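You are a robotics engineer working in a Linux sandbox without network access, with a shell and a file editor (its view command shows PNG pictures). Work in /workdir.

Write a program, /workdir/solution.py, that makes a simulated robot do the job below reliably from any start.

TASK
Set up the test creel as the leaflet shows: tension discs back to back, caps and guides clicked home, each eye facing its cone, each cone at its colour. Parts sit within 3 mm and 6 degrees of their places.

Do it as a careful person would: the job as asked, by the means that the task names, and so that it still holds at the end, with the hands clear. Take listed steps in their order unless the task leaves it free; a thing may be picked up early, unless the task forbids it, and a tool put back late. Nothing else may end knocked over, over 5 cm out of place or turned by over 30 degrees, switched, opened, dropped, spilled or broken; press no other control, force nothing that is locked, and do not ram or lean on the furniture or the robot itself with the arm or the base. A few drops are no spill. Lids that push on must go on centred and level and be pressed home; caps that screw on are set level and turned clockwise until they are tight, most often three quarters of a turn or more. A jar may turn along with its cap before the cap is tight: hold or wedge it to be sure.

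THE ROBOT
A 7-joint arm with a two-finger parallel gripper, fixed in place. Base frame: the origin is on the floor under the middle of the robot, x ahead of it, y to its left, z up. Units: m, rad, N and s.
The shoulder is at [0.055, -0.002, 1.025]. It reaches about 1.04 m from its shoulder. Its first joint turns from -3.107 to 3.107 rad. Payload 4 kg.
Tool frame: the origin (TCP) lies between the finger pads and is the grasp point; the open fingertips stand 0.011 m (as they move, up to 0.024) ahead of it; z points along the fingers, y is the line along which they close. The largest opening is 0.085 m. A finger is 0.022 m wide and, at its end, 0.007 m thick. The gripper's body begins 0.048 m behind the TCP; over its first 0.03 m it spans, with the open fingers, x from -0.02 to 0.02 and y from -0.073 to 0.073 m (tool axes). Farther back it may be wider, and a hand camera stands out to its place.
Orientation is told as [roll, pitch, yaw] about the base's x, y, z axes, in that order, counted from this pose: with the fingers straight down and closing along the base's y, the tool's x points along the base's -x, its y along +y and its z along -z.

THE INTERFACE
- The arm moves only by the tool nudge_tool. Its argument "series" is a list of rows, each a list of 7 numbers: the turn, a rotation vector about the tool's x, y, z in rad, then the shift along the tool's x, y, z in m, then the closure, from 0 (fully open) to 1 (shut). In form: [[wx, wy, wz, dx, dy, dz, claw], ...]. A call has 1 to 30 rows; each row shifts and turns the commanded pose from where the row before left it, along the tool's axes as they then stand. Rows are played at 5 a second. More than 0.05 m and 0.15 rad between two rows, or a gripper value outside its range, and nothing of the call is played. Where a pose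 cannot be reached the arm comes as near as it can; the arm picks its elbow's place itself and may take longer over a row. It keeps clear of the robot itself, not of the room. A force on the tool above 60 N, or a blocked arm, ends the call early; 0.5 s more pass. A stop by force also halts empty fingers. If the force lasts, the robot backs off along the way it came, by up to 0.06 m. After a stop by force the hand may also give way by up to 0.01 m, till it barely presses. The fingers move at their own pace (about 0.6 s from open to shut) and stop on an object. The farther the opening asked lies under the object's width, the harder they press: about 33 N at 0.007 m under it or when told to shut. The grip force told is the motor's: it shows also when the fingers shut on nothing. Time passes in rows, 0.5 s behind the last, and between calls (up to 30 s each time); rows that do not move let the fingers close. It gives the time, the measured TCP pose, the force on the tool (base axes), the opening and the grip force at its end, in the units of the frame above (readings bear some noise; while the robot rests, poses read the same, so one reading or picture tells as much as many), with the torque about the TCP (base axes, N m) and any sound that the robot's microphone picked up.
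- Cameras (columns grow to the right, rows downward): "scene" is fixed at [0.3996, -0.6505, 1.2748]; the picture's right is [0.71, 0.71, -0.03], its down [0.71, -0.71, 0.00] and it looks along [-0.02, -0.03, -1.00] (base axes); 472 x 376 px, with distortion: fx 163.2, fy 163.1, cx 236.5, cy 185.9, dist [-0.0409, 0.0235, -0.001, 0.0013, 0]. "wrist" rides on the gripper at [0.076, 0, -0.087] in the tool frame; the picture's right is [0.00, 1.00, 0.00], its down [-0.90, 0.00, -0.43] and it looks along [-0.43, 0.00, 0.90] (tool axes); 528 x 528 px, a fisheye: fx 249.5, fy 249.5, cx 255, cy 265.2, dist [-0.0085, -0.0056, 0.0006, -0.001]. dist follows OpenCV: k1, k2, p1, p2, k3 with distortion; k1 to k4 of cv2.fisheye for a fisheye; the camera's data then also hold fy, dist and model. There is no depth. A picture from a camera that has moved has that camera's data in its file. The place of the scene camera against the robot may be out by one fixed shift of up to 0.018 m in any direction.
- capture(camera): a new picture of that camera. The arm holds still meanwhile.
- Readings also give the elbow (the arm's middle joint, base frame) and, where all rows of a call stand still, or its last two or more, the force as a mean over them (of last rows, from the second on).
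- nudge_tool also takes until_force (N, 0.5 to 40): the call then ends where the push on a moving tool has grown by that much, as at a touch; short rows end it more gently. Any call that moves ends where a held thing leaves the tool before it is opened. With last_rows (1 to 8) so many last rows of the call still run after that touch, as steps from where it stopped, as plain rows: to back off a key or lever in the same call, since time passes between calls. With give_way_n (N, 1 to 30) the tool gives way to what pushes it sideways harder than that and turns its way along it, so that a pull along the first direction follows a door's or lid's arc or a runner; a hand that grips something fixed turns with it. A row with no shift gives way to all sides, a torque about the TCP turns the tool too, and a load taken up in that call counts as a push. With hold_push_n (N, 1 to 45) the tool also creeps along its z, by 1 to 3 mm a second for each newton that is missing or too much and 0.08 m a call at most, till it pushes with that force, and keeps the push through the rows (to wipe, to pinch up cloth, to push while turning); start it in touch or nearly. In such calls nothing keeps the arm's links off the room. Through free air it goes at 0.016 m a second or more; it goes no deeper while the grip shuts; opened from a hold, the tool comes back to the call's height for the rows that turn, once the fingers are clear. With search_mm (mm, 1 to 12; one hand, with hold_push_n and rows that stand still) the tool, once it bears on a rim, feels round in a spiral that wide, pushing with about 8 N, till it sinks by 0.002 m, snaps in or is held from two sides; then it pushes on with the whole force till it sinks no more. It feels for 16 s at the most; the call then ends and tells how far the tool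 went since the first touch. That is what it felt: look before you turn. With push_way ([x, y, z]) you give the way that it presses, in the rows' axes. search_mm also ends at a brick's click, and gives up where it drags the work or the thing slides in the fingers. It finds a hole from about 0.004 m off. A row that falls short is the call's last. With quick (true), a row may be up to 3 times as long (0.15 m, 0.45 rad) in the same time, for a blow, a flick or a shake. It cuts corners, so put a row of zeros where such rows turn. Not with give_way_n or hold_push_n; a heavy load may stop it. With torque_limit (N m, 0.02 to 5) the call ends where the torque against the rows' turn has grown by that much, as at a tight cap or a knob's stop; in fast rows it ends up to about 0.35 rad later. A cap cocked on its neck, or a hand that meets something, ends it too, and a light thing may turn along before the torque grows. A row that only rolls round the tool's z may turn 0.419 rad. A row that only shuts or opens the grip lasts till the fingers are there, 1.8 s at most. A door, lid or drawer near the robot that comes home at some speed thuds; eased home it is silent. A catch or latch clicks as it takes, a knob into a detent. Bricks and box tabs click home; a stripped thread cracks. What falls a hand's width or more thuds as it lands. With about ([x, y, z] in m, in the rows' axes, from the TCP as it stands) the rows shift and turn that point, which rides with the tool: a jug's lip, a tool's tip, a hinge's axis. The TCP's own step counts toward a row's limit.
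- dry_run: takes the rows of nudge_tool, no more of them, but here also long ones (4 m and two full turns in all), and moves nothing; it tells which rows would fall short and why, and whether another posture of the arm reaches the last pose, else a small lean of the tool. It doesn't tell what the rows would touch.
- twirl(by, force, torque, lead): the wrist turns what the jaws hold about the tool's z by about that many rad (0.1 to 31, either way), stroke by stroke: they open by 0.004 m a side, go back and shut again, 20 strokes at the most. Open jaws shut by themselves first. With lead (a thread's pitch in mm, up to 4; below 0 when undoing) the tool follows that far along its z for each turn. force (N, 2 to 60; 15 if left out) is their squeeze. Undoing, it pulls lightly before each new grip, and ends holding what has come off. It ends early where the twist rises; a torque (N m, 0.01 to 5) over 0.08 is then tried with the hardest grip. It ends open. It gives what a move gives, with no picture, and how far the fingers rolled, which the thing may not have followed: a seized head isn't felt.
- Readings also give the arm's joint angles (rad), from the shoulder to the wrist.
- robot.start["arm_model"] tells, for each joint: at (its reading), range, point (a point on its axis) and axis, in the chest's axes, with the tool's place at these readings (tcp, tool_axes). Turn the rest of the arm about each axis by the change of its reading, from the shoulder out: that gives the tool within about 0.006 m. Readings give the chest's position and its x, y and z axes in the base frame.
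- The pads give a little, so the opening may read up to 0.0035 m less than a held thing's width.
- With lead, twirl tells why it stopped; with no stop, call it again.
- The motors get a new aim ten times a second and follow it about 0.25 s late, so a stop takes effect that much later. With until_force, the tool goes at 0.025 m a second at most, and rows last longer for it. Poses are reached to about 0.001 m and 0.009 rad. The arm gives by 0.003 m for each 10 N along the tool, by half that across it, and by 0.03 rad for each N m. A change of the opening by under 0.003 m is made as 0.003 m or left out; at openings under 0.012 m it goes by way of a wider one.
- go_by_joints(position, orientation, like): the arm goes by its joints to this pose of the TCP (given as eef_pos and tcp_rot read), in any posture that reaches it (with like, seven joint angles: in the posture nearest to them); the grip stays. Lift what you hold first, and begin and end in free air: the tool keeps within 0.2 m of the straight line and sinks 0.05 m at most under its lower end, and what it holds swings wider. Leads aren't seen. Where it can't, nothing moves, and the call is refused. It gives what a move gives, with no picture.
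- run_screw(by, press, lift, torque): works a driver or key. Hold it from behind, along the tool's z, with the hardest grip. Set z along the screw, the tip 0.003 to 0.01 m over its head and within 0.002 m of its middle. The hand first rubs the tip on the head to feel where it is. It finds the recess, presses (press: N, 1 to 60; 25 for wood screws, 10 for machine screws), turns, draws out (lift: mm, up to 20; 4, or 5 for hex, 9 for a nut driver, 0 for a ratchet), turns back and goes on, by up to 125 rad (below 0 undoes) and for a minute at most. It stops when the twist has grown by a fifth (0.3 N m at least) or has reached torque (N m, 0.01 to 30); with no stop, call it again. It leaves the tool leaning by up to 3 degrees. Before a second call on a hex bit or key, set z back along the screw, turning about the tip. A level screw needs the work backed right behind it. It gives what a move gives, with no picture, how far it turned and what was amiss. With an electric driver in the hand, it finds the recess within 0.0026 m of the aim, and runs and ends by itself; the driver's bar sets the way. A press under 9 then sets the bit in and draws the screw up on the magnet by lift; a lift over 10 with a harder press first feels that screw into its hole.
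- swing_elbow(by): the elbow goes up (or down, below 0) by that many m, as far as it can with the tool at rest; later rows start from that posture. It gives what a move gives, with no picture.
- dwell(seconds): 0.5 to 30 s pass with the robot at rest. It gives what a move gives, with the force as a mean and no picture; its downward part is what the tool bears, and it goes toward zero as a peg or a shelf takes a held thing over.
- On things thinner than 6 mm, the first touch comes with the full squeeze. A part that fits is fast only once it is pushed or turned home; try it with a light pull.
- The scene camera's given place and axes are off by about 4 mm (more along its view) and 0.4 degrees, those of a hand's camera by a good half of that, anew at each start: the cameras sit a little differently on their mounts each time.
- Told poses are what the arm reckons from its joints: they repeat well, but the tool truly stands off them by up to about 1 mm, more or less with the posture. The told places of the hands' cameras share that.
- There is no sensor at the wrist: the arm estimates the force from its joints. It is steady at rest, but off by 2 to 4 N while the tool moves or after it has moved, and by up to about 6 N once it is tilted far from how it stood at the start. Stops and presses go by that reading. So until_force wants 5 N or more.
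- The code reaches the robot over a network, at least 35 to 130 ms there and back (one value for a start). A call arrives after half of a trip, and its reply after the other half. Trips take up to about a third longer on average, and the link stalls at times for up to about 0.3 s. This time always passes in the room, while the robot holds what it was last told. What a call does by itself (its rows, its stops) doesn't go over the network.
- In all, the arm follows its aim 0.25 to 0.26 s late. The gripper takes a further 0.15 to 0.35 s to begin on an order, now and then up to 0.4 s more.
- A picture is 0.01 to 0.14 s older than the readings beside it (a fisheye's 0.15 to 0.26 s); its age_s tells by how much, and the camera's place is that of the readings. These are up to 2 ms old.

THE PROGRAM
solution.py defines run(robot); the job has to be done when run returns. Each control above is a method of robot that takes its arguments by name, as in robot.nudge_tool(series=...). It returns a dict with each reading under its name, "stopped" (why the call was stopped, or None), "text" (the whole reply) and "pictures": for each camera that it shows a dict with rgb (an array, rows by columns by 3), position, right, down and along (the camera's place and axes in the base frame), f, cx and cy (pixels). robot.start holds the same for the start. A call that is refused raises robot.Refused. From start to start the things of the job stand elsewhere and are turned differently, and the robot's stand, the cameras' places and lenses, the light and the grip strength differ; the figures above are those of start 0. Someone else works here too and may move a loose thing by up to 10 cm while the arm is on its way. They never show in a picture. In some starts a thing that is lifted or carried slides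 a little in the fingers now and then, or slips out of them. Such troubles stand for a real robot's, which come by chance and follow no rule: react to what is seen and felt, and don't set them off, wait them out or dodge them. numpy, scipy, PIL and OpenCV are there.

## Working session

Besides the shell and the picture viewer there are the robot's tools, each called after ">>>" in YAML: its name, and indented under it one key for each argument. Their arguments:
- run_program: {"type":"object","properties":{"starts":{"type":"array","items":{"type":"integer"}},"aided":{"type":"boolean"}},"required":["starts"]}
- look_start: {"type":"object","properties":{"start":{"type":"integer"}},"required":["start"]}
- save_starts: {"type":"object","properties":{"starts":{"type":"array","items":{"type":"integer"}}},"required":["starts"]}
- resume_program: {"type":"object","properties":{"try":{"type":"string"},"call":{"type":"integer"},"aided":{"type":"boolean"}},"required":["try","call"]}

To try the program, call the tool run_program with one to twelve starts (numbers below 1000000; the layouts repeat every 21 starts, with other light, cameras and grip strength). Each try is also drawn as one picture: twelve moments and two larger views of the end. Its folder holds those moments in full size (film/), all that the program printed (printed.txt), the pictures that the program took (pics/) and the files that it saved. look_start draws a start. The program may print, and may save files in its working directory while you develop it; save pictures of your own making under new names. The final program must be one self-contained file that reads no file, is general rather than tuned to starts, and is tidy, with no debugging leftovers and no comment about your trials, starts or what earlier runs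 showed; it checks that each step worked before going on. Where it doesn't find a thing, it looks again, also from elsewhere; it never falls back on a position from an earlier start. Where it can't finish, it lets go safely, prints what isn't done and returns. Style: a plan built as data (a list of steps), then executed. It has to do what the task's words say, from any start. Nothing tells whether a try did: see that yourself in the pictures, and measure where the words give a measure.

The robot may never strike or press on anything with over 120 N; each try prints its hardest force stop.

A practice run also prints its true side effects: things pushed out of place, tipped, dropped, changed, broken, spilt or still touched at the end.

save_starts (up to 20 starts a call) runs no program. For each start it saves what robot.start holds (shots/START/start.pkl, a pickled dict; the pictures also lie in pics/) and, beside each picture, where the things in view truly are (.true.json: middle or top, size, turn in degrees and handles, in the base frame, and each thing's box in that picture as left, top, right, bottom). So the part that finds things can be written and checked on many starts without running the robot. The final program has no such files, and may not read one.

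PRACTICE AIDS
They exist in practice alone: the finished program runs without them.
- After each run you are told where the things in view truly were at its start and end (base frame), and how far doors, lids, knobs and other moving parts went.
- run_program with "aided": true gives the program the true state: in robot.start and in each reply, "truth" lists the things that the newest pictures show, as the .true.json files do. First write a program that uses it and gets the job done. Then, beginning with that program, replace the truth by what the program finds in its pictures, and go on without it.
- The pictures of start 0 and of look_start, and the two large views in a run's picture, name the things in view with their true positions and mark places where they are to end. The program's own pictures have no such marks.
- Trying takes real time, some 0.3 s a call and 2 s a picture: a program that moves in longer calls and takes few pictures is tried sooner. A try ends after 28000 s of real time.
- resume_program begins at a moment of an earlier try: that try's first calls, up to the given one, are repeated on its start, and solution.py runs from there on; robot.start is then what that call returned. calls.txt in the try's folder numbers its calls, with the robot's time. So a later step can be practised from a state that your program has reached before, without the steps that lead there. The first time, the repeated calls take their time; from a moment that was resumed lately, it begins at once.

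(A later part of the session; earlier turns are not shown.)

```bash
cd /workdir && ls && wc -l src/* && cat build.sh dev_rec.py dv.py t8.py
```

```text
build.sh
cam.py
d7.py
dev_rec.py
dev_survey.py
dev_survey_old.py
dv.py
geo.pkl
geo.py
geo2.py
lib.py
lib0.py
m0.pkl
pics
runs
shots
solution.py
src
start0
t1.py
t2.py
t3.pkl
t3.py
t3r.py
t4.py
t5.py
t6.py
t7.py
t8.py
tab.py
v
   49 src/a_head.py
  146 src/b_geom.py
  181 src/c_view.py
   79 src/d_creel.py
   79 src/e_parts.py
  288 src/f_find.py
  158 src/g_arm.py
  182 src/h_plan.py
  418 src/i_work.py
 1580 total
#!/bin/bash
# usage: build.sh [dev extra files...]
cat src/[a-z]_*.py > lib.py
cat lib.py "$@" > solution.py

import pickle as _pk, time as _tm
_N=[]; _K=[]; _L=[]
def _fmt(a):
    if isinstance(a,(np.ndarray,list,tuple)): return '['+' '.join(_fmt(x) if not isinstance(a,np.ndarray) else '%.1f'%x for x in a)+']'
    return '%.2f'%a if isinstance(a,(float,np.floating)) else str(a)
def note(*a): _N.append('%d '%(len(_L)-1)+' '.join(map(_fmt,a)))
def _plain(x):
    if isinstance(x,Pose): return (x.p,x.R)
    if isinstance(x,Part): return (x.kind.name,x.pose.p,x.pose.R,x.score)
    if isinstance(x,list): return [_plain(y) for y in x]
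    return x
def keep(tag,**k): _K.append((tag,len(_L)-1,{a:_plain(b) for a,b in k.items()}))
class _Rec:
    def __init__(s,robot):
        s._r=robot; s.start=robot.start; s.Refused=robot.Refused; s.log=_L; _L.append(('start',{},s._strip(robot.start)))
    def _strip(s,r):
        r=dict(r); r['pictures']={k:{a:b for a,b in v.items() if a!='rgb'} for k,v in r.get('pictures',{}).items()}; return r
    def __getattr__(s,n):
        def f(**kw):
            try: r=getattr(s._r,n)(**kw)
            except s.Refused as e:
                s.log.append((n,kw,{'refused':str(e)})); print('REFUSED',n,e); raise
            s.log.append((n,kw,s._strip(r)))
            if r.get('heard') and r['heard']!='snap': note('HEARD',r['heard'])
            return r
        return f
_run=run
def run(robot):
    rec=_Rec(robot); t=_tm.time()
    try: _run(rec)
    finally:
        _pk.dump(rec.log,open('log.pkl','wb')); _pk.dump(_K,open('keep.pkl','wb')); open('notes.txt','w').write('\n'.join(_N)+'\n'); print('real',round(_tm.time()-t),'cpu',round(_tm.process_time()))
import pickle,glob,json,os,cv2,numpy as np,time
from lib import *
import cam
def replay(folder):
    """list of (call index, View) of a run"""
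    log=pickle.load(open(folder+'/log.pkl','rb'))
    files=sorted(glob.glob(folder+'/pics/*_wrist.png'),key=lambda f:int(os.path.basename(f).split('_')[0]))
    out=[];k=0;gains=None;last=None
    for i,(n,kw,r) in enumerate(log):
        if 'eef_pos' in r: last=r
        if 'wrist' in r.get('pictures',{}):
            p=dict(r['pictures']['wrist']); p['rgb']=cv2.imread(files[k])[:,:,::-1].copy(); k+=1
            if k<=2: gains=white_balance(p['rgb'])
            R=Rotation.from_euler("xyz", last["tcp_rot"]).as_matrix() @ np.diag([-1.0, 1.0, -1.0])
            v=View(p,gains,last['width']); v.picture=p; v.call=i; v.file=files[k-1]
            out.append(v)
    return log,out
def truth(start):
    T={}
    for f in glob.glob(f'shots/{start}/pics/*.true.json'):
        j=json.load(open(f))
        for t in (j if isinstance(j,list) else j.get('things',j)):
            T[(t['name'],)+tuple(np.round(t['centre'],3))]=t
    return list(T.values())
def surveyed(folder):
    log,vs=replay(folder)
    c=folder+'/cal.pkl'
    if os.path.exists(c): p,R,m=pickle.load(open(c,'rb')); B=Pose(p,R)
    else:
        z=.754
        b=recognise_board(vs[1],board_candidates(vs[1:2],z)[0])
        B,m=b,np.zeros(6)
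        for n in (3,4,5): B,m,su=calibrate(vs[1:n],B,m,(9,5,2.5))
        B,m,su=calibrate([v for v in vs[1:31] if np.linalg.norm(v.position-B.p)<.38],B,m,(3,2,1.5)); print(folder,B.p.round(4),np.degrees(B.yaw).round(2),(m*1e3).round(1),round(su,2))
        pickle.dump((B.p,B.R,m),open(c,'wb'))
    for v in vs: v.remount(m)
    return B,vs
def u8(a): return np.clip(a,0,255).astype(np.uint8)
def draw(v,kind,pose,half=60,z=4,col=(0,255,0),text=None,dots=True):
    c=v.project(pose(kind.height/2*UP)); 
    M=np.array([[z,0,z*(half-c[0])],[0,z,z*(half-c[1])]],float)
    im=cv2.warpAffine(u8(v.rgb),M,(int(2*half*z),int(2*half*z)),flags=cv2.INTER_CUBIC)
    e=kind.outline(v,pose); P=pose(e[:,:3]); P=P[v.sees(P)]
    if dots:
      for q in v.project(P)@M[:,:2].T+M[:,2]: cv2.circle(im,(int(round(q[0])),int(round(q[1]))),1 if z>2.5 else 0,col,-1)
    if text: cv2.putText(im,text,(2,12),0,.4,(255,0,255),1)
    return im
KINDS={k.name:k for k in GRASPS}
def part(t): return Part(KINDS[t[0]],Pose(t[1],t[2]),t[3])
def loadrun(folder):
    log,vs=replay(folder); K=pickle.load(open(folder+'/keep.pkl','rb'))
    S=K[0][2]
    for v in vs: v.remount(S['mount'])
    return log,{v.call:v for v in vs},K,Pose(*S['board'])
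def near_truth(log,i,p,name=''):
    T=[t for t in log[i][2].get('truth',[]) if name in t['name']] if not isinstance(log[i][2].get('truth'),dict) else [t for t in log[i][2]['truth']['things'] if name in t['name']]
    return min(T,key=lambda t:np.linalg.norm(t['centre']-p),default=None)
np.set_printoptions(precision=1,suppress=True,linewidth=200)
from dv import *
import lib
B,vs=surveyed('runs/009_start8')
b=Bench(B); t=time.time(); b.survey([Overhead(v,b.top) for v in vs[5:31]]); print(time.time()-t,len(b.clutter),len(b.loose))
class R: start=pickle.load(open('shots/8/start.pkl','rb'))
lib.note=lambda *a:print(*a,end=' ')
f=Fitter(R); f.bench=b
for s in make_plan(dict(pink=.1,teal=0,yellow=-.1)):
    t=time.time(); c=f.best_choice(s); p=c.part
    print(s.name,round(c.cost,2),round(across(p.middle,f.arm.shoulder),2),c.grasp.width,np.round([c.pick.tilt,f.arm.twist(c.pick),f.arm.twist(c.end),c.early*1e3],2),round(time.time()-t,1))
    if s.column==0:
      for lean in (np.pi/2,np.pi):
        o=[];t=time.time()
        for a in np.arange(0,6.2,np.pi/4)[:8 if lean<2 else 1]:
          q=Part(s.kind,resting(s.kind,spin(a+B.yaw)@turn([lean+np.pi*s.inverted+.15*(s.kind is GUIDE),0,0]),b.top([.22,.1,0]) if s.kind.name!='tension disc' else b.top([0,.15,0])))
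          c=f.choose(q,s); o.append('%.0f:%.1f %.1f/%.1f %.1f'%(c.cost,c.pick.tilt,f.arm.twist(c.pick),c.end.tilt,f.arm.twist(c.end)) if c.part else 'none')
        print('    ',o,round(time.time()-t,1))
    b.loose.remove(p); b.seated[s]=Part(s.kind,b.seat(s))
```

```bash
cd /workdir && cat src/a_head.py src/b_geom.py src/c_view.py src/d_creel.py
```

```text
"""Sets up the test creel: discs, weights, caps, eye guides and cones, in the leaflet's order.

The hand camera does the measuring. It is calibrated on the creel itself; every part is found by fitting its outline
to the pictures, on the bench, again in the fingers, and a last time on its seat.
"""
from dataclasses import dataclass, field, replace
from functools import cached_property
from itertools import product
from operator import itemgetter
from typing import NamedTuple

import cv2
import numpy as np
from scipy import ndimage
from scipy.optimize import least_squares, linear_sum_assignment
from scipy.spatial import cKDTree
from scipy.spatial.transform import Rotation

MM = 0.001
UP = np.array([0.0, 0.0, 1.0])
USUAL_BENCH_HEIGHT = 0.74       # only seeds the search; the height is then measured on the creel

# The creel, from the middle of its top: x along the rows, y toward the guide sockets, z up.
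BOARD_HALF = np.array([0.155, 0.100])
BOARD_THICKNESS = 0.014
LEFT, MIDDLE, RIGHT = COLUMNS = (0.1, 0.0, -0.1)
SOCKET_ROW, POST_ROW, LABEL_ROW, PEG_ROW = 0.070, 0.012, -0.024, -0.062
SOCKET_TOP, SHOULDER_TOP, POST_TOP, PEG_TOP = 0.014, 0.016, 0.058, 0.065
BOSS_RADIUS = 0.0088
LABEL_HALF = np.array([0.0273, 0.0083])
CONE_COLOURS = ("yellow", "teal", "pink")

# Hue (middle and half range, in degrees) and least saturation, after white balance.
COLOURS = {"green": (152, 22, 0.12), "red": (358, 11, 0.48), "brass": (46, 11, 0.40), "wood": (33, 8, 0.30),
           "yellow": (51, 10, 0.35), "teal": (187, 13, 0.35), "pink": (338, 15, 0.14)}


class Trouble(Exception):
    """A step did not work out as planned."""


class Missing(Trouble):
    """No part for a step is known, or none that can be taken."""


class Lost(Trouble):
    """A part is not where it should be. The second argument is where it was last."""


# ---------------------------------------------------------------------------------------------------- geometry

def turn(vector):
    return cv2.Rodrigues(np.asarray(vector, float))[0]


def turn_vector(rotation):
    return Rotation.from_matrix(rotation).as_rotvec()


def spin(angle):
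    return turn(angle * UP)


def unit(vectors):
    return vectors / (np.linalg.norm(vectors, axis=-1, keepdims=True) + 1e-12)


def wrap(angle, period=2 * np.pi):
    return (angle + period / 2) % period - period / 2


def across(a, b):
    """Horizontal distance."""
    return np.linalg.norm(np.asarray(a)[..., :2] - np.asarray(b)[..., :2], axis=-1)


@dataclass(frozen=True, eq=False)
class Pose:
    p: np.ndarray
    R: np.ndarray = field(default_factory=lambda: np.eye(3))

    def __call__(self, points):
        return np.asarray(points) @ self.R.T + self.p

    def __matmul__(self, other):
        return Pose(self(other.p), self.R @ other.R)

    def inverse(self):
        return Pose(-self.p @ self.R, self.R.T)

    def local(self, points):
        return (np.asarray(points) - self.p) @ self.R

    def shifted(self, by):
        return Pose(self.p + by, self.R)

    @property
    def yaw(self):
        return np.arctan2(self.R[1, 0], self.R[0, 0])


def circle(centre, radius, count, first=(1, 0, 0), second=(0, 1, 0)):
    """Edge samples of a circle: rows of point and tangent."""
    angle = np.linspace(0, 2 * np.pi, count, endpoint=False)[:, None]
    cos, sin = np.cos(angle), np.sin(angle)
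    return np.hstack([centre + radius * (cos * first + sin * second), cos * second - sin * first])


def line(start, end, spacing):
    """Edge samples of a straight line: rows of point and tangent."""
    start, way = np.asarray(start, float), np.subtract(end, start)
    count = max(1, round(np.linalg.norm(way) / spacing))
    share = (np.arange(count)[:, None] + 0.5) / count
    return np.hstack([start + share * way, np.tile(unit(way), (count, 1))])


def rectangle(centre, half, spacing):
    corners = [np.add(centre, [sx * half[0], sy * half[1], 0]) for sx, sy in ((1, 1), (-1, 1), (-1, -1), (1, -1))]
    return np.vstack([line(corners[i - 1], corners[i], spacing) for i in range(4)])


class Grid:
    """A level raster in a frame: columns grow with its x, rows with its y."""

    def __init__(self, frame, half, cell):
        self.frame, self.half, self.cell = frame, np.asarray(half, float), cell
        x, y = np.meshgrid(*(np.arange(-h, h, cell) for h in self.half))
        self.points = frame(np.dstack([x, y, 0 * x])).astype(np.float32)

    def pixel(self, points):
        return (self.frame.local(points)[..., :2] + self.half) / self.cell

    def index(self, points):
        return tuple(self.pixel(points)[:, ::-1].round().astype(int).clip(0, np.subtract(self.points.shape[:2], 1)).T)


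# ---------------------------------------------------------------------------------------------------- the hand

FULL_OPENING = 0.085
FINGER_HALF_WIDTH = 0.011
UPPER_ARM, FOREARM = 0.421, 0.314
WRIST_BEND = 1.9                # rad
WRIST_LENGTH = 0.31             # from the TCP back to the wrist's centre
WRIST_REACH = 0.715             # from the shoulder, with the elbow still a little bent
CAMERA_MOUNT = Pose(np.array([0.0757, 0.0, -0.087]), turn([0, -0.4447, 0]) @ spin(np.pi / 2))


def tip_ahead(opening):
    """How far the fingertips stand ahead of the TCP; they swing on links."""
    link = 0.05715
    return 0.0243 - link + np.sqrt(link ** 2 - (opening / 2 - 0.0056) ** 2)


def hand_boxes(opening):
    """The hand as boxes (low corner, high corner) in the tool frame; the two fingers come first."""
    tip, inner = tip_ahead(opening), opening / 2
    sided = [((-FINGER_HALF_WIDTH, inner, tip - 0.038), (FINGER_HALF_WIDTH, inner + 0.008, tip)),
             ((-0.008, inner + 0.007, tip - 0.040), (0.008, inner + 0.015, tip - 0.004)),
             ((-0.019, inner, tip - 0.062), (0.019, inner + 0.034, tip - 0.038)),
             ((-0.020, inner / 2, -0.085), (0.020, 0.066 + opening / 12, tip - 0.056))]
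    boxes = []
    for (x0, y0, z0), (x1, y1, z1) in sided:
        boxes += [((x0, y0, z0), (x1, y1, z1)), ((x0, -y1, z0), (x1, -y0, z1))]
    boxes += [((-0.020, -0.040, -0.085), (0.020, 0.040, -0.048)),       # palm
              ((-0.060, -0.045, -0.360), (0.042, 0.045, -0.082)),       # body and wrist
              ((0.040, -0.018, -0.125), (0.103, 0.018, -0.080)),        # camera
              ((0.040, -0.050, -0.190), (0.092, 0.050, -0.125))]        # sensor head
    return np.array(boxes)


@dataclass(frozen=True, eq=False)
class Hold:
    """A pose of the tool: the camera points to `yaw`, and `tilt` leans the fingertips that way."""
    p: np.ndarray
    yaw: float
    tilt: float = 0.0

    @cached_property
    def pose(self):
        return Pose(self.p, spin(self.yaw) @ turn([0, -self.tilt, 0]) @ np.diag([1.0, -1.0, -1.0]))

    def shifted(self, by):
        return replace(self, p=self.p + by)

    def at_height(self, z):
        return self.shifted((z - self.p[2]) * UP)

    def with_camera_at(self, point):
        return self.shifted(point - self.pose(CAMERA_MOUNT.p))

    def toward(self, other, share):
        return Hold(self.p + share * (other.p - self.p), self.yaw + share * (other.yaw - self.yaw),
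                    self.tilt + share * (other.tilt - self.tilt))


# ---------------------------------------------------------------------------------------------------- pictures

def white_balance(rgb):
    """Channel gains that make the picture's many grey surfaces neutral and light."""
    pixels = rgb[::3, ::3].reshape(-1, 3).astype(np.float32)
    pixels = pixels[(pixels.min(1) > 70) & (pixels.max(1) < 245)]
    gains = np.ones(3, np.float32)
    for limit in (0.22, 0.12, 0.07):
        balanced = pixels * gains
        grey = pixels[np.ptp(balanced, axis=1) < limit * balanced.max(1)]
        if len(grey) > 100:
            gains = 1 / np.median(grey / grey.mean(1, keepdims=True), axis=0)
    return gains * np.float32(190 / np.percentile(pixels, 70))


def sample(image, pixels):
    """The image's values at fractional pixel places."""
    flat = np.asarray(pixels, np.float32).reshape(len(pixels), -1, 2)
    values = cv2.remap(image, flat, None, cv2.INTER_CUBIC, borderMode=cv2.BORDER_REPLICATE)
    return values.reshape(pixels.shape[:-1] + image.shape[2:])


def colour_mask(hsv, colour):
    hue, saturation, value = np.moveaxis(hsv, -1, 0)
    if colour == "black":
        return (value < 115) & (saturation * value < 24)
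    if colour == "grey":
        return (value > 60) & (saturation < 0.14)
    middle, spread, least = COLOURS[colour]
    return (np.abs(wrap(hue - middle, 360)) < spread) & (saturation > least) & (value > 25)


class View:
    """A picture with its camera. One of the hand camera also knows the tool's pose and the fingers' opening."""

    def __init__(self, picture, gains, opening=None, mount=np.zeros(6)):
        axes = np.array([picture[name] for name in ("right", "down", "along")], float)
        self.told = Pose(np.array(picture["position"], float), turn(turn_vector(axes.T)))
        self.opening, self.tool = opening, None if opening is None else self.told @ CAMERA_MOUNT.inverse()
        self.rgb = np.asarray(picture["rgb"], np.float32) * gains
        self.hsv = cv2.cvtColor(cv2.GaussianBlur(self.rgb, (0, 0), 0.7), cv2.COLOR_RGB2HSV)
        self.focal = np.array([picture["f"], picture.get("fy", picture["f"])])
        self.centre = np.array([picture["cx"], picture["cy"]])
        self.dist = np.asarray(picture.get("dist", np.zeros(5)), float)
        self.fisheye = picture.get("model") == "fisheye"
        self.remount(mount)

    def remount(self, mount):
        """Corrects the camera's told place by a shift and a turn in its own axes."""
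        self.position = self.told(mount[:3])
        self.axes = turn(mount[3:]) @ self.told.R.T

    def _stretch(self, angle):
        return np.polyval([*self.dist[3::-1], 1], angle ** 2)

    def project(self, points):
        x, y, z = np.moveaxis((points - self.position) @ self.axes.T, -1, 0)
        if self.fisheye:
            radius = np.hypot(x, y) + 1e-12
            angle = np.arctan2(radius, z)
            scale = angle * self._stretch(angle) / radius
            u, v = x * scale, y * scale
        else:
            k1, k2, p1, p2, k3 = self.dist
            x, y = x / np.maximum(z, 1e-3), y / np.maximum(z, 1e-3)
            r2 = x * x + y * y
            scale = 1 + r2 * (k1 + r2 * (k2 + r2 * k3))
            u = x * scale + 2 * p1 * x * y + p2 * (r2 + 2 * x * x)
            v = y * scale + 2 * p2 * x * y + p1 * (r2 + 2 * y * y)
        return np.stack([u, v], -1) * self.focal + self.centre

    def on_level(self, pixels, z):
        """Where the hand camera's rays through these pixels meet the level z."""
        flat = (pixels - self.centre) / self.focal
        angle = radius = np.linalg.norm(flat, axis=-1, keepdims=True)
        for _ in range(4):
            angle = radius / self._stretch(angle)
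        ray = np.concatenate([unit(flat) * np.sin(angle), np.cos(angle)], -1) @ self.axes
        return self.position + ray * (z - self.position[2]) / np.minimum(ray[..., 2:], -1e-3)

    def sees(self, points, margin=0.001):
        """Which points lie in the picture and are not hidden by the hand."""
        pixels = self.project(points)
        seen = unit(points - self.position) @ self.axes[2] > (0.52 if self.fisheye else 0.42)
        seen &= ((pixels > 3) & (pixels < np.array(self.rgb.shape[1::-1]) - 4)).all(-1)
        if self.tool is not None:
            eye = self.tool.local(self.position)
            pace = 1 / (self.tool.local(points[seen]) - eye + 1e-12).T
            free = np.ones(pace.shape[1], bool)
            for low, high in hand_boxes(self.opening)[:-2]:
                a, b = (low - margin - eye)[:, None] * pace, (high + margin - eye)[:, None] * pace
                free &= np.maximum(np.minimum(a, b).max(0), 0) > np.minimum(np.maximum(a, b).min(0), 1)
            seen[seen] = free
        return seen

    def plan(self, grid):
        """The picture as laid on a level grid, and where it is valid."""
        return sample(self.rgb, self.project(grid.points).clip(-9, 999)), self.sees(grid.points, 0.004)

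    def trace(self, edges):
        """Edge samples as pixels with their unit normals."""
        pixels = self.project(edges[:, :3])
        along = unit(self.project(edges[:, :3] + 1e-4 * edges[:, 3:]) - pixels)
        return pixels, along[:, ::-1] * [1, -1]

    def edge_match(self, pixels, normals):
        """For each pixel, from -1 to 1, how clearly an edge with this normal runs through it."""
        tangents = normals[:, ::-1] * [1, -1]
        a, b, c, d = (np.log(sample(self.rgb, pixels + step).clip(0) + 40)
                      for step in (normals, -normals, tangents, -tangents))
        crossing, running = ((a - b) ** 2).mean(-1), ((c - d) ** 2).mean(-1)
        return (crossing - 2 * running) / (crossing + 2 * running + 0.08 ** 2)

    def nearest_edges(self, pixels, normals, reach, signed=False):
        """For each pixel, the offset along its normal to the clearest edge within reach, and that edge's contrast.

        With `signed`, only edges count that turn whiter along the normal.
        """
        step, gap = 0.25, 6
        offsets = np.arange(-reach - 1, reach + 1 + step / 2, step)
        profile = sample(self.rgb, pixels[:, None] + offsets[:, None] * normals[:, None])
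        if signed:
            white = profile.min(2)
            contrast = (white[:, gap:] - white[:, :-gap]) / 150
        else:
            profile = np.log(np.maximum(profile, 0) + 40)
            contrast = np.sqrt(((profile[:, gap:] - profile[:, :-gap]) ** 2).mean(2))
        before, here, after = contrast[:, :-2], contrast[:, 1:-1], contrast[:, 2:]
        offsets = offsets[gap // 2 + 1:-gap // 2 - 1]
        peaks = np.where((here >= before) & (here > after), here, 0)
        pick = np.arange(len(pixels)), (peaks * np.exp(-0.5 * (offsets / (0.7 * reach)) ** 2)).argmax(1)
        bend = np.minimum(before[pick] - 2 * here[pick] + after[pick], -1e-9)
        return offsets[pick[1]] + step * np.clip(0.5 * (before[pick] - after[pick]) / bend, -1, 1), peaks[pick]


LEAST_CONTRAST = 0.05
EDGE_NOISE = 0.6                # px


def placed(edges, pose):
    return np.hstack([pose(edges[:, :3]), edges[:, 3:] @ pose.R.T])


def fit_edges(views, outline, arrange, spread, reaches, start=None, signed=False):
    """Finds the values that lay an outline on the edges in the pictures.

    `arrange(values)` gives the outline's pose, `outline(view, pose)` its edge samples in that view. The values are
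    expected within `spread` of zero. Returns them with the share of samples that met an edge.
    """
    spread = np.asarray(spread, float)
    scaled = np.zeros(len(spread)) if start is None else start / spread
    support = 0.0
    for reach in reaches:
        pose, matches, total = arrange(scaled * spread), [], 0
        for view in views:
            edges = outline(view, pose)
            edges = edges[view.sees(pose(edges[:, :3]))]
            if len(edges):
                pixels, normals = view.trace(placed(edges, pose))
                offsets, contrast = view.nearest_edges(pixels, normals, reach, signed)
                clear = contrast > LEAST_CONTRAST
                matches.append((view, edges[clear, :3], (pixels + offsets[:, None] * normals)[clear], normals[clear]))
                total += len(edges)
        if sum(len(match[1]) for match in matches) < 12:
            return scaled * spread, 0.0

        def misses(trial):
            moved = arrange(trial * spread)
            miss = np.concatenate([((view.project(moved(points)) - found) * normals).sum(1)
                                   for view, points, found, normals in matches])
            return miss - miss.clip(-1, 1).mean() if signed else miss       # blur widens all white marks alike

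        def residuals(trial):
            miss, soft = misses(trial), max(reach / 3, 0.5)
            return np.r_[np.sign(miss) * soft * np.sqrt(np.log1p((miss / soft) ** 2)) / EDGE_NOISE, trial]

        scaled = least_squares(residuals, scaled, method="lm", ftol=1e-4, max_nfev=12 * (len(spread) + 1)).x
        support = np.sum(np.abs(misses(scaled)) < 0.8) / total
    return scaled * spread, support


# ---------------------------------------------------------------------------------------------------- the creel

def board_candidates(views, z):
    """Poses of green patches of the board's size, the likeliest first."""
    grid = Grid(Pose(z * UP), (1.1, 1.1), 0.005)
    green = np.zeros(grid.points.shape[:2], np.float32)
    for view in views:
        rgb, valid = view.plan(grid)
        green += colour_mask(cv2.cvtColor(rgb.clip(0), cv2.COLOR_RGB2HSV), "green") & valid
    green = cv2.GaussianBlur(np.sqrt(green / len(views)), (0, 0), 1)
    around = Grid(Pose(0 * UP), (0.2201, 0.2201), grid.cell).points
    angles, scores = np.radians(np.arange(0, 180, 3)), []
    for angle in angles:
        outside = (np.abs(around @ spin(angle))[..., :2] - BOARD_HALF).max(2)
        board, band = outside < 0, (outside > 0.01) & (outside < 0.04)
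        scores.append(cv2.filter2D(green, -1, board / board.sum() - 2.5 * band / band.sum()))
    best, best_angle = np.max(scores, 0), angles[np.argmax(scores, 0)]
    best[across(grid.points, 0 * UP) > 0.9] = 0
    found = []
    while best.max() > 0.2:
        peak = np.unravel_index(best.argmax(), best.shape)
        found.append(Pose(grid.points[peak].astype(float), spin(best_angle[peak])))
        best[across(grid.points, found[-1].p) < 0.2] = 0
    return found


def board_marks(sockets=COLUMNS):
    """Edges of the creel that are white on their inner side: the labels' borders and the tops of empty sockets."""
    labels = [rectangle([x, LABEL_ROW, 0], LABEL_HALF, 0.004) for x in COLUMNS]
    return np.vstack(labels + [circle([x, SOCKET_ROW, SOCKET_TOP], BOSS_RADIUS, 20) for x in sockets])


def nudged(pose, values):
    """The pose shifted by three values and turned about the vertical by a fourth."""
    return Pose(pose.p + values[:3], spin(values[3]) @ pose.R)


def recognise_board(view, guess):
    """The creel's pose in one picture from above, or None if the green patch does not bear its marks."""
    rim, marks = rectangle(np.zeros(3), BOARD_HALF - 0.0005, 0.008), board_marks()
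    values, _ = fit_edges([view], lambda *_: rim, lambda v: nudged(guess, v), (0.02, 0.02, 0.02, 0.1), (12, 8, 4, 2))
    fits = []
    for half_turn in (0, np.pi):
        rough = nudged(guess, values + [0, 0, 0, half_turn])
        fine, support = fit_edges([view], lambda *_: marks, lambda v: nudged(rough, v), (0.003, 0.003, 0.005, 0.02),
                                  (3, 2, 1.5), signed=True)
        fits.append((support, nudged(rough, fine)))
    support, board = max(fits, key=lambda fit: fit[0])
    return board if support > 0.55 else None


def calibrate(views, guess, mount, reaches):
    """Fits the creel's pose and the hand camera's mounting error together. Returns both, and the fit's support."""
    marks = board_marks()

    def arrange(values):
        for view in views:
            view.remount(values[4:])
        return nudged(guess, values)

    spread = (0.01, 0.01, 0.01, 0.03) + (0.003,) * 3 + (0.008,) * 3
    values, support = fit_edges(views, lambda *_: marks, arrange, spread, reaches, np.r_[np.zeros(4), mount], True)
    return arrange(values), values[4:], support


def label_columns(views, board):
    """The column of each colour, read from the labels."""
    def share(colour, x):
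        spots = board(line([x - 0.02, LABEL_ROW, 0], [x + 0.02, LABEL_ROW, 0], 0.002)[:, :3])
        found = 0
        for view in views:
            u, v = view.project(spots[view.sees(spots)]).round().astype(int).T
            found += colour_mask(view.hsv[v, u], colour).sum()
        return found

    _, order = linear_sum_assignment([[-share(colour, x) for x in COLUMNS] for colour in CONE_COLOURS])
    return {colour: COLUMNS[index] for colour, index in zip(CONE_COLOURS, order)}
```

```bash
cd /workdir && cat src/e_parts.py src/f_find.py
```

```text
# ---------------------------------------------------------------------------------------------------- the parts

@dataclass(frozen=True, eq=False)
class Kind:
    """A kind of part, standing on its base. Measures are in millimetres."""
    name: str
    colour: str
    profile: tuple              # corners (radius, height) of the section that is turned about its axis
    plate: tuple = None         # a flat plate on top of that: bottom, top, half width, half thickness
    eye: tuple = None           # the ring on both faces of the plate: height, radius

    @cached_property
    def creases(self):
        edges = [circle(z * MM * UP, r * MM, int(np.clip(3.5 * r, 20, 48))) for r, z in self.profile if r > 0]
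        if self.plate:
            z0, z1, wide, thick = np.multiply(self.plate, MM)
            edges += [rectangle(z * UP, (wide, thick), 2 * MM) for z in (z0, z1)]
            edges += [line([x, y, z0], [x, y, z1], 3 * MM) for x in (-wide, wide) for y in (-thick, thick)]
            edges += [circle(np.array([0, y, self.eye[0] * MM]), self.eye[1] * MM, 32, second=(0, 0, 1))
                      for y in (-thick, thick)]
        return np.vstack(edges)

    @cached_property
    def height(self):
        return self.creases[:, 2].max()

    @cached_property
    def radius(self):
        return self.creases[:, 0].max()

    @cached_property
    def walls(self):
        corners = np.multiply(self.profile, MM)
        return [(*a, *b) for a, b in zip(corners, corners[1:]) if b[1] - a[1] > 3.5 * MM]

    @cached_property
    def surface(self):
        rings = [circle((z0 + up * (z1 - z0)) * UP, r0 + up * (r1 - r0), 16)
                 for r0, z0, r1, z1 in self.walls for up in np.arange(0, 1, 0.01 / (z1 - z0))[1:]]
        return np.vstack([self.creases[::2], *rings])[:, :3]

    @cached_property
    def section(self):
        """The profile less a thin skin, in cells of a tenth of a millimetre; rows are heights."""
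        image = cv2.fillPoly(np.zeros((1100, 300), np.uint8), [np.int32(np.multiply(self.profile, 10) + [0, 10])], 1)
        return cv2.erode(image, np.ones((5, 5), np.uint8)) > 0

    def hides(self, points, eye, depth=None):
        """Which points the part hides from the eye; all in the part's frame."""
        steps = np.geomspace(0.8 * MM, depth or self.height + 2 * self.radius, 32)[:, None, None]
        x, y, z = np.moveaxis((points + steps * unit(eye - points)) / MM, -1, 0)
        inside = self.section[np.int32(10 * z + 10).clip(0, 1099), np.int32(10 * np.hypot(x, y)).clip(0, 299)]
        if self.plate:
            z0, z1, wide, thick = np.subtract(self.plate, 0.25)
            inside |= (z > z0) & (z < z1) & (np.abs(x) < wide) & (np.abs(y) < thick)
        return inside.any(0)

    def outline(self, view, pose):
        """The part's visible edge samples, in its own frame."""
        eye = pose.local(view.position)
        edges, bearing = [self.creases], np.arctan2(eye[1], eye[0])
        for r0, z0, r1, z1 in self.walls:
            cosine = (r0 + (r1 - r0) * (eye[2] - z0) / (z1 - z0)) / (np.hypot(*eye[:2]) + 1e-9)
            if abs(cosine) < 0.8:
                for angle in bearing + np.arccos(cosine) * np.array([-1, 1]):
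                    out = np.array([np.cos(angle), np.sin(angle), 0])
                    edges.append(line(r0 * out + z0 * UP, r1 * out + z1 * UP, 3 * MM))
        edges = np.vstack(edges)
        return edges[~self.hides(edges[:, :3], eye)]


DISC = Kind("tension disc", "grey", ((4.7, 0), (17, 0), (17, 9), (15.5, 9), (12.5, 1.5), (4.7, 1.5)))
WEIGHT = Kind("tension weight", "brass", ((5, 0), (11, 0), (11, 17), (5, 17)))
CAP = Kind("post cap", "red", ((4.5, 0), (9, 0), (9, 13), (6, 16), (0, 16), (0, 9)))
GUIDE = Kind("eye guide", "black", ((0, 0), (3.8, 0), (3.8, 12), (9, 12), (9, 17), (0, 17)), (17, 48, 11, 3.5), (35.5, 8))
CONE_PROFILE = ((7, 0), (25, 0), (25, 4), (23, 4), (16, 92), (10.5, 92), (10.5, 104), (7, 104))
CONES = {colour: Kind(colour + " cone", colour, CONE_PROFILE) for colour in CONE_COLOURS}


# ---------------------------------------------------------------------------------------------------- finding things

class Overhead:
    """A picture of the hand camera, redrawn as if it looked straight down."""

    def __init__(self, view, bench):
        self.view, self.eye = view, view.position
        self.range = self.eye[2] - bench.p[2]
        self.grid = Grid(Pose(self.eye - self.range * UP, bench.R), [1.25 * self.range] * 2, self.range / 200)
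        self.rgb, self.valid = view.plan(self.grid)
        self.rgb = self.rgb.clip(0)
        self.hsv = cv2.cvtColor(self.rgb, cv2.COLOR_RGB2HSV)
        grey = cv2.GaussianBlur(np.log(self.rgb.mean(2) + 40), (0, 0), 0.6)
        self.slope = (cv2.Sobel(grey, -1, 1, 0) + 1j * cv2.Sobel(grey, -1, 0, 1)) / 8

    def scale(self, z):
        """How much larger than life things on this level are drawn."""
        return self.range / (self.eye[2] - z)

    def onto(self, grid, image):
        """Lays an image that belongs to this picture on a grid of any level."""
        scale = self.scale(grid.frame.p[2])
        corner = self.grid.pixel(self.eye + scale * (grid.points[0, 0] - self.eye))
        matrix = np.c_[np.eye(2) * scale * grid.cell / self.grid.cell, corner]
        return cv2.warpAffine(np.float32(image * self.valid), matrix, grid.points.shape[1::-1],
                              flags=cv2.INTER_LINEAR | cv2.WARP_INVERSE_MAP)

    def rings(self, radius):
        """How well the edges round each place form a circle of this radius."""
        reach = int(radius / self.grid.cell) + 3
        place = np.arange(-reach, reach + 1) + 1j * np.arange(-reach, reach + 1)[:, None]
        band = np.exp(-0.5 * ((np.abs(place) - radius / self.grid.cell) / 0.6) ** 2)
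        kernel = band / band.sum() * np.exp(2j * np.angle(place))
        edges = np.tanh(np.abs(self.slope) / 0.04) * np.exp(2j * np.angle(self.slope))
        return cv2.filter2D(edges.real, -1, kernel.real) + cv2.filter2D(edges.imag, -1, kernel.imag)

    def hints(self, kind, z):
        return self.rings(kind.radius * self.scale(z)) if kind is DISC else colour_mask(self.hsv, kind.colour)


def agreement(overheads, kind, grid):
    """For each cell of the grid, how far the pictures agree that a part of this kind is there."""
    votes = sum(top.onto(grid, top.hints(kind, grid.frame.p[2])) for top in overheads)
    return votes / np.maximum(sum(top.onto(grid, 1) for top in overheads), 2.5)


def relief(top, other):
    """Points on the edges in one picture, placed in space by matching it with another from the same height."""
    base = top.grid.frame.local(other.eye)[:2] / top.grid.cell
    strength = np.abs((top.slope * np.conj(complex(*unit(base)))).real)
    chosen = (strength > 0.025) & (strength > 0.8 * ndimage.maximum_filter(strength, 3))
    chosen = np.nonzero(chosen & ndimage.binary_erosion(top.valid, iterations=3))
    first, second = (np.uint8(each.rgb.clip(0, 255) * each.valid[..., None]) for each in (top, other))
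    scales, costs = np.arange(0.2, 3.0, 0.7 / np.linalg.norm(base)), []
    for scale in scales:
        moved = cv2.warpAffine(second, np.c_[np.eye(2), base * scale], first.shape[1::-1])
        difference = cv2.cvtColor(cv2.absdiff(moved, first), cv2.COLOR_RGB2GRAY).clip(0, 40)
        costs.append(cv2.boxFilter(difference, cv2.CV_32F, (7, 7))[chosen])
    best, least = np.argmin(costs, 0), np.min(costs, 0)
    rival = np.where(np.abs(np.arange(len(scales))[:, None] - best) > 6, costs, np.inf).min(0)
    sure = (least < 0.65 * rival) & (least < 14)
    return top.eye + (top.grid.points[chosen][sure] - top.eye) / scales[best[sure], None]


def standing_points(overheads, bench):
    """Points on whatever stands on the bench, where two pairs of pictures agree on them."""
    clouds = [relief(a, b) for a, b in zip(overheads, overheads[1:]) if abs(a.range - b.range) < 0.005]
    clouds = [cloud[cloud[:, 2] > bench.p[2] + 0.02] for cloud in clouds]
    points = np.vstack(clouds)
    points = points[sum(cKDTree(cloud).query(points)[0] < 0.006 for cloud in clouds) >= 2]
    return points[cKDTree(points).query_ball_point(points, 0.015, return_length=True) >= 8]


class Heights:
    """How high things stand on the bench, with the gaps between measured points filled in."""

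    def __init__(self, points, bench):
        self.grid = Grid(bench, (0.8, 0.6), 7 * MM)
        self.image = np.zeros(self.grid.points.shape[:2], np.float32)
        np.maximum.at(self.image, self.grid.index(points), points[:, 2])
        self.image = cv2.morphologyEx(self.image, cv2.MORPH_CLOSE, cv2.getStructuringElement(cv2.MORPH_ELLIPSE, (9, 9)))
        self.widened = cv2.dilate(self.image, None)

    def covers(self, points):
        return self.widened[self.grid.index(points)] > points[:, 2]

    def columns(self):
        tops = np.dstack([self.grid.points[..., :2], self.image])[self.image > 0]
        points = np.vstack([tops - depth * UP for depth in np.arange(0, 0.4, 0.015)])
        return points[points[:, 2] > self.grid.frame.p[2]]


@dataclass(eq=False)
class Part:
    kind: Kind
    pose: Pose
    score: float = 1.0

    @property
    def middle(self):
        return self.pose(self.kind.height / 2 * UP)

    @property
    def surface(self):
        return self.pose(self.kind.surface)

    @property
    def level(self):
        """Whether it stands on one of its ends."""
        return abs(self.pose.R[2, 2]) > 0.99

    def moved(self, shift, twist):
        """Its pose after a shift and a turn about its middle."""
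        return Pose(self.middle + shift, turn(twist)) @ self.pose.shifted(-self.middle)


def flipped(kind, pose):
    """The pose of a part that fills the same space the other way up."""
    return pose @ Pose(kind.height * UP, np.diag([1.0, -1.0, -1.0]))


def resting(kind, rotation, spot):
    """The pose of a part, turned so, that rests on the spot's level with its middle over the spot."""
    middle = rotation @ (kind.height / 2 * UP)
    return Pose(spot - np.r_[middle[:2], (kind.surface @ rotation[2]).min()], rotation)


def colour_match(view, kind, pose):
    """How much more of the part's colour lies inside its silhouette than just round it."""
    pixels = view.project(pose(kind.creases[:, :3]))
    low = np.maximum(pixels.min(0).astype(int) - 8, 0)
    high = np.maximum(pixels.max(0).astype(int) + 9, low)
    coloured = colour_mask(view.hsv[low[1]:high[1], low[0]:high[0]], kind.colour)
    if not coloured.size:
        return 0.0
    inside = np.zeros(coloured.shape, np.uint8)
    cv2.fillConvexPoly(inside, cv2.convexHull(np.int32(16 * (pixels - low))), 1, shift=4)
    distance = cv2.distanceTransform(1 - inside, cv2.DIST_L2, 3)
    around = (distance > 2) & (distance < 7)
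    return (coloured * inside).sum() / (inside.sum() + 1) - (coloured & around).sum() / (around.sum() + 1)


def edge_scores(view, kind, pose, shifts=np.zeros((1, 3))):
    """How well the part's outline lies on the picture's edges, for each of these small shifts."""
    edges = placed(kind.outline(view, pose), pose)
    edges = edges[view.sees(edges[:, :3])]
    if len(edges) < 12:
        return np.zeros(len(shifts))
    (pixels, normals), middle = view.trace(edges), edges[:, :3].mean(0)
    return view.edge_match(pixels + (view.project(middle + shifts) - view.project(middle))[:, None], normals).mean(1)


def likeness(view, kind, pose):
    """From 0 to 1, how much the picture shows this part in this pose, by its edges and its colour."""
    score = max(0.0, edge_scores(view, kind, pose)[0])
    return score if kind is DISC else np.sqrt(score * max(0.0, colour_match(view, kind, pose)))


def better_half(scores):
    return np.mean(np.sort(scores)[len(scores) // 2:])


def fit_part(views, kind, guesses, within):
    """The part that fits best `within` a distance across from one of the guessed poses."""
    step = min(np.linalg.norm(view.position - guesses[0].p) / view.focal[0] for view in views)
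    shifts = Grid(Pose(0 * UP), (within, within), max(step, within / 8)).points.reshape(-1, 3)
    scores = np.array([sum(edge_scores(view, kind, guess, shifts) for view in views) for guess in guesses])
    which, where = np.unravel_index(scores.argmax(), scores.shape)
    guess = guesses[which].shifted(shifts[where])
    spread = (3 * MM, 3 * MM, 0.5 * MM if len(views) > 1 else 1e-5, 1e-3 if Part(kind, guess).level and kind is not GUIDE else 0.2)
    pose = nudged(guess, fit_edges(views, kind.outline, lambda v: nudged(guess, v), spread, (2.5, 1.5))[0])
    return Part(kind, pose, better_half([likeness(view, kind, pose) for view in views]))


def hole_shade(view, disc):
    """How much darker than its surroundings a disc's hole is. Back up, the hole opens on the shade under the cup."""
    def brightness(radius, rise):
        ring = circle(disc.middle + rise * UP, radius, 24)[:, :3]
        return np.median(np.log(sample(view.rgb, view.project(ring)).mean(1).clip(0) + 40))

    return brightness(24 * MM, -4.5 * MM) - brightness(1.5 * MM, 3.5 * MM)


def fit_disc(views, base, within):
    """The disc that lies on this spot, with the side up that the pictures show."""
    cup_up = fit_part(views, DISC, [Pose(base)], within)
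    back_up = fit_part(views, DISC, [flipped(DISC, Pose(base))], within)
    shade = np.median([hole_shade(view, back_up) for view in views])
    disc = back_up if shade + 2 * (back_up.score - cup_up.score) > 0.78 else cup_up
    disc.info = (cup_up.score, back_up.score, shade) #dev
    return disc


def spots(overheads, kind, grid, strictness=1.0):
    """The places on the grid's level that look like a part of this kind, the likeliest first."""
    score, least = agreement(overheads, kind, grid), 0.3
    size = kind.radius / grid.cell
    if kind is not DISC:
        near, far = (cv2.GaussianBlur(score ** 2, (0, 0), blur) for blur in (size / 2, 2 * size))
        score, least = near - far, 0.05
    peaks = (score == ndimage.maximum_filter(score, round(2.4 * size))) & (score > strictness * least)
    return grid.points[peaks][np.argsort(-score[peaks])].astype(float)


def clear_views(overheads, point, above, heights):
    """The pictures that show a point with nothing in the way from this height up, the nearest first."""
    def clear(view):
        levels = np.arange(above, view.position[2], 0.008)[:, None]
        sight = point + (view.position - point) * (levels - point[2]) / (view.position[2] - point[2])
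        return not heights.covers(sight).any() and view.sees(point[None], 0.012)[0]

    views = sorted((top.view for top in overheads), key=lambda view: np.linalg.norm(view.position - point))
    return [view for view in views[:12] if clear(view)][:5]


RACK_SEAT = 0.010


def find_upright(overheads, kind, area, half, heights):
    """The parts of this kind that stand upright within `half` of the middle of an area of the bench."""
    foot = RACK_SEAT if kind is GUIDE else 0.0
    level = {DISC: DISC.height, GUIDE: 0.7 * GUIDE.height}.get(kind, kind.height / 2)
    leads = []
    for spot in spots(overheads, kind, Grid(area.shifted((foot + level) * UP), half, 2 * MM)):
        base = Pose(spot - level * UP, area.R)
        views = clear_views(overheads, spot, base.p[2] + kind.height + 0.025, heights)
        if len(views) >= 2:
            promise = 1 if kind is DISC else better_half([colour_match(view, kind, base) for view in views])
            leads += [(promise, base, views)] * int(promise > 0.15)
    found = []
    for _, base, views in sorted(leads, key=lambda lead: -lead[0])[:12]:
        guesses = [base]
        if kind is GUIDE:
            guesses = [nudged(base, [0, 0, 0, yaw]) for yaw in np.radians(np.arange(-84, 90, 12))]
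            guesses = sorted(guesses, key=lambda pose: -sum(colour_match(view, kind, pose) for view in views))[:5]
        found.append(fit_disc(views, base.p, 3 * MM) if kind is DISC else fit_part(views, kind, guesses, 0.6 * kind.radius))
        found[-1].views = views #dev
    return found


def refit(views, part, reaches=(3, 1.5)):
    """The part, fitted to several pictures with its whole pose free."""
    values, _ = fit_edges(views, part.kind.outline, lambda v: part.moved(v[:3], v[3:]), (3 * MM,) * 3 + (0.1,) * 3, reaches)
    pose = part.moved(values[:3], values[3:])
    return Part(part.kind, pose, better_half([likeness(view, part.kind, pose) for view in views]))


def attitudes(kind):
    """Turns that cover the ways in which a fallen part may lie."""
    leans = {GUIDE: range(54, 130, 15), WEIGHT: range(0, 91, 15)}.get(kind, range(0, 181, 15))
    return [spin(way) @ turn([lean, 0, 0]) @ spin(roll) for lean in np.radians(leans)
            for way in np.linspace(0, 2 * np.pi, max(1, round(24 * np.sin(lean))), endpoint=False)
            for roll in ((0, np.pi / 2) if kind is GUIDE else (0,))]


def fit_fallen(views, kind, spot):
    """The part that lies near this spot, whichever way."""
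    guesses = [resting(kind, rotation, spot) for rotation in attitudes(kind)]
    if kind is not DISC:
        within = 4 * MM + kind.height / 3
        shifts = Grid(Pose(0 * UP), (within, within), within / 7).points.reshape(-1, 3)
        inner = 0.9 * kind.surface[::3] + 0.05 * kind.height * UP
        fill = np.zeros((len(guesses), len(shifts)))
        for view in views:
            mask = cv2.GaussianBlur(np.float32(colour_mask(view.hsv, kind.colour)), (0, 0), 2)
            moves = view.project(spot + shifts) - view.project(spot)
            fill += [sample(mask, view.project(guess(inner)) + moves[:, None]).mean(1) for guess in guesses]
        guesses = [guess.shifted(shifts[best]) for guess, best in zip(guesses, fill.argmax(1))]
        guesses = sorted(guesses, key=lambda pose: -sum(colour_match(view, kind, pose) for view in views))
        guesses = guesses[:6 if kind.height > 0.06 else 30 if kind is GUIDE else 150]
    shifts = Grid(Pose(0 * UP), (3.6 * MM, 3.6 * MM), 1.2 * MM).points.reshape(-1, 3)
    scores = np.array([sum(edge_scores(view, kind, guess, shifts) for view in views[:3]) for guess in guesses])
    reaches = (10, 6, 3, 1.5) if kind.height > 0.06 else (3, 2, 1.5)
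    fits = [refit(views, Part(kind, guesses[i].shifted(shifts[scores[i].argmax()])), reaches)
            for i in np.argsort(-scores.max(1))[:5]]
    return max(fits, key=lambda part: part.score)


def find_fallen(overheads, kind, area, half, heights, possible):
    """Parts of this kind, lying any way on the area's level, at the few likeliest spots that are `possible`."""
    level, found = DISC.height if kind is DISC else 0.8 * kind.radius, []
    for spot in spots(overheads, kind, Grid(area.shifted(level * UP), half, 2 * MM), 0.5):
        views = possible(spot) and clear_views(overheads, spot, spot[2] + 0.12, heights)
        if views and len(views) >= 2 and len(found) < 3:
            found.append(fit_fallen(views[:4], kind, spot - level * UP))
    return found
```

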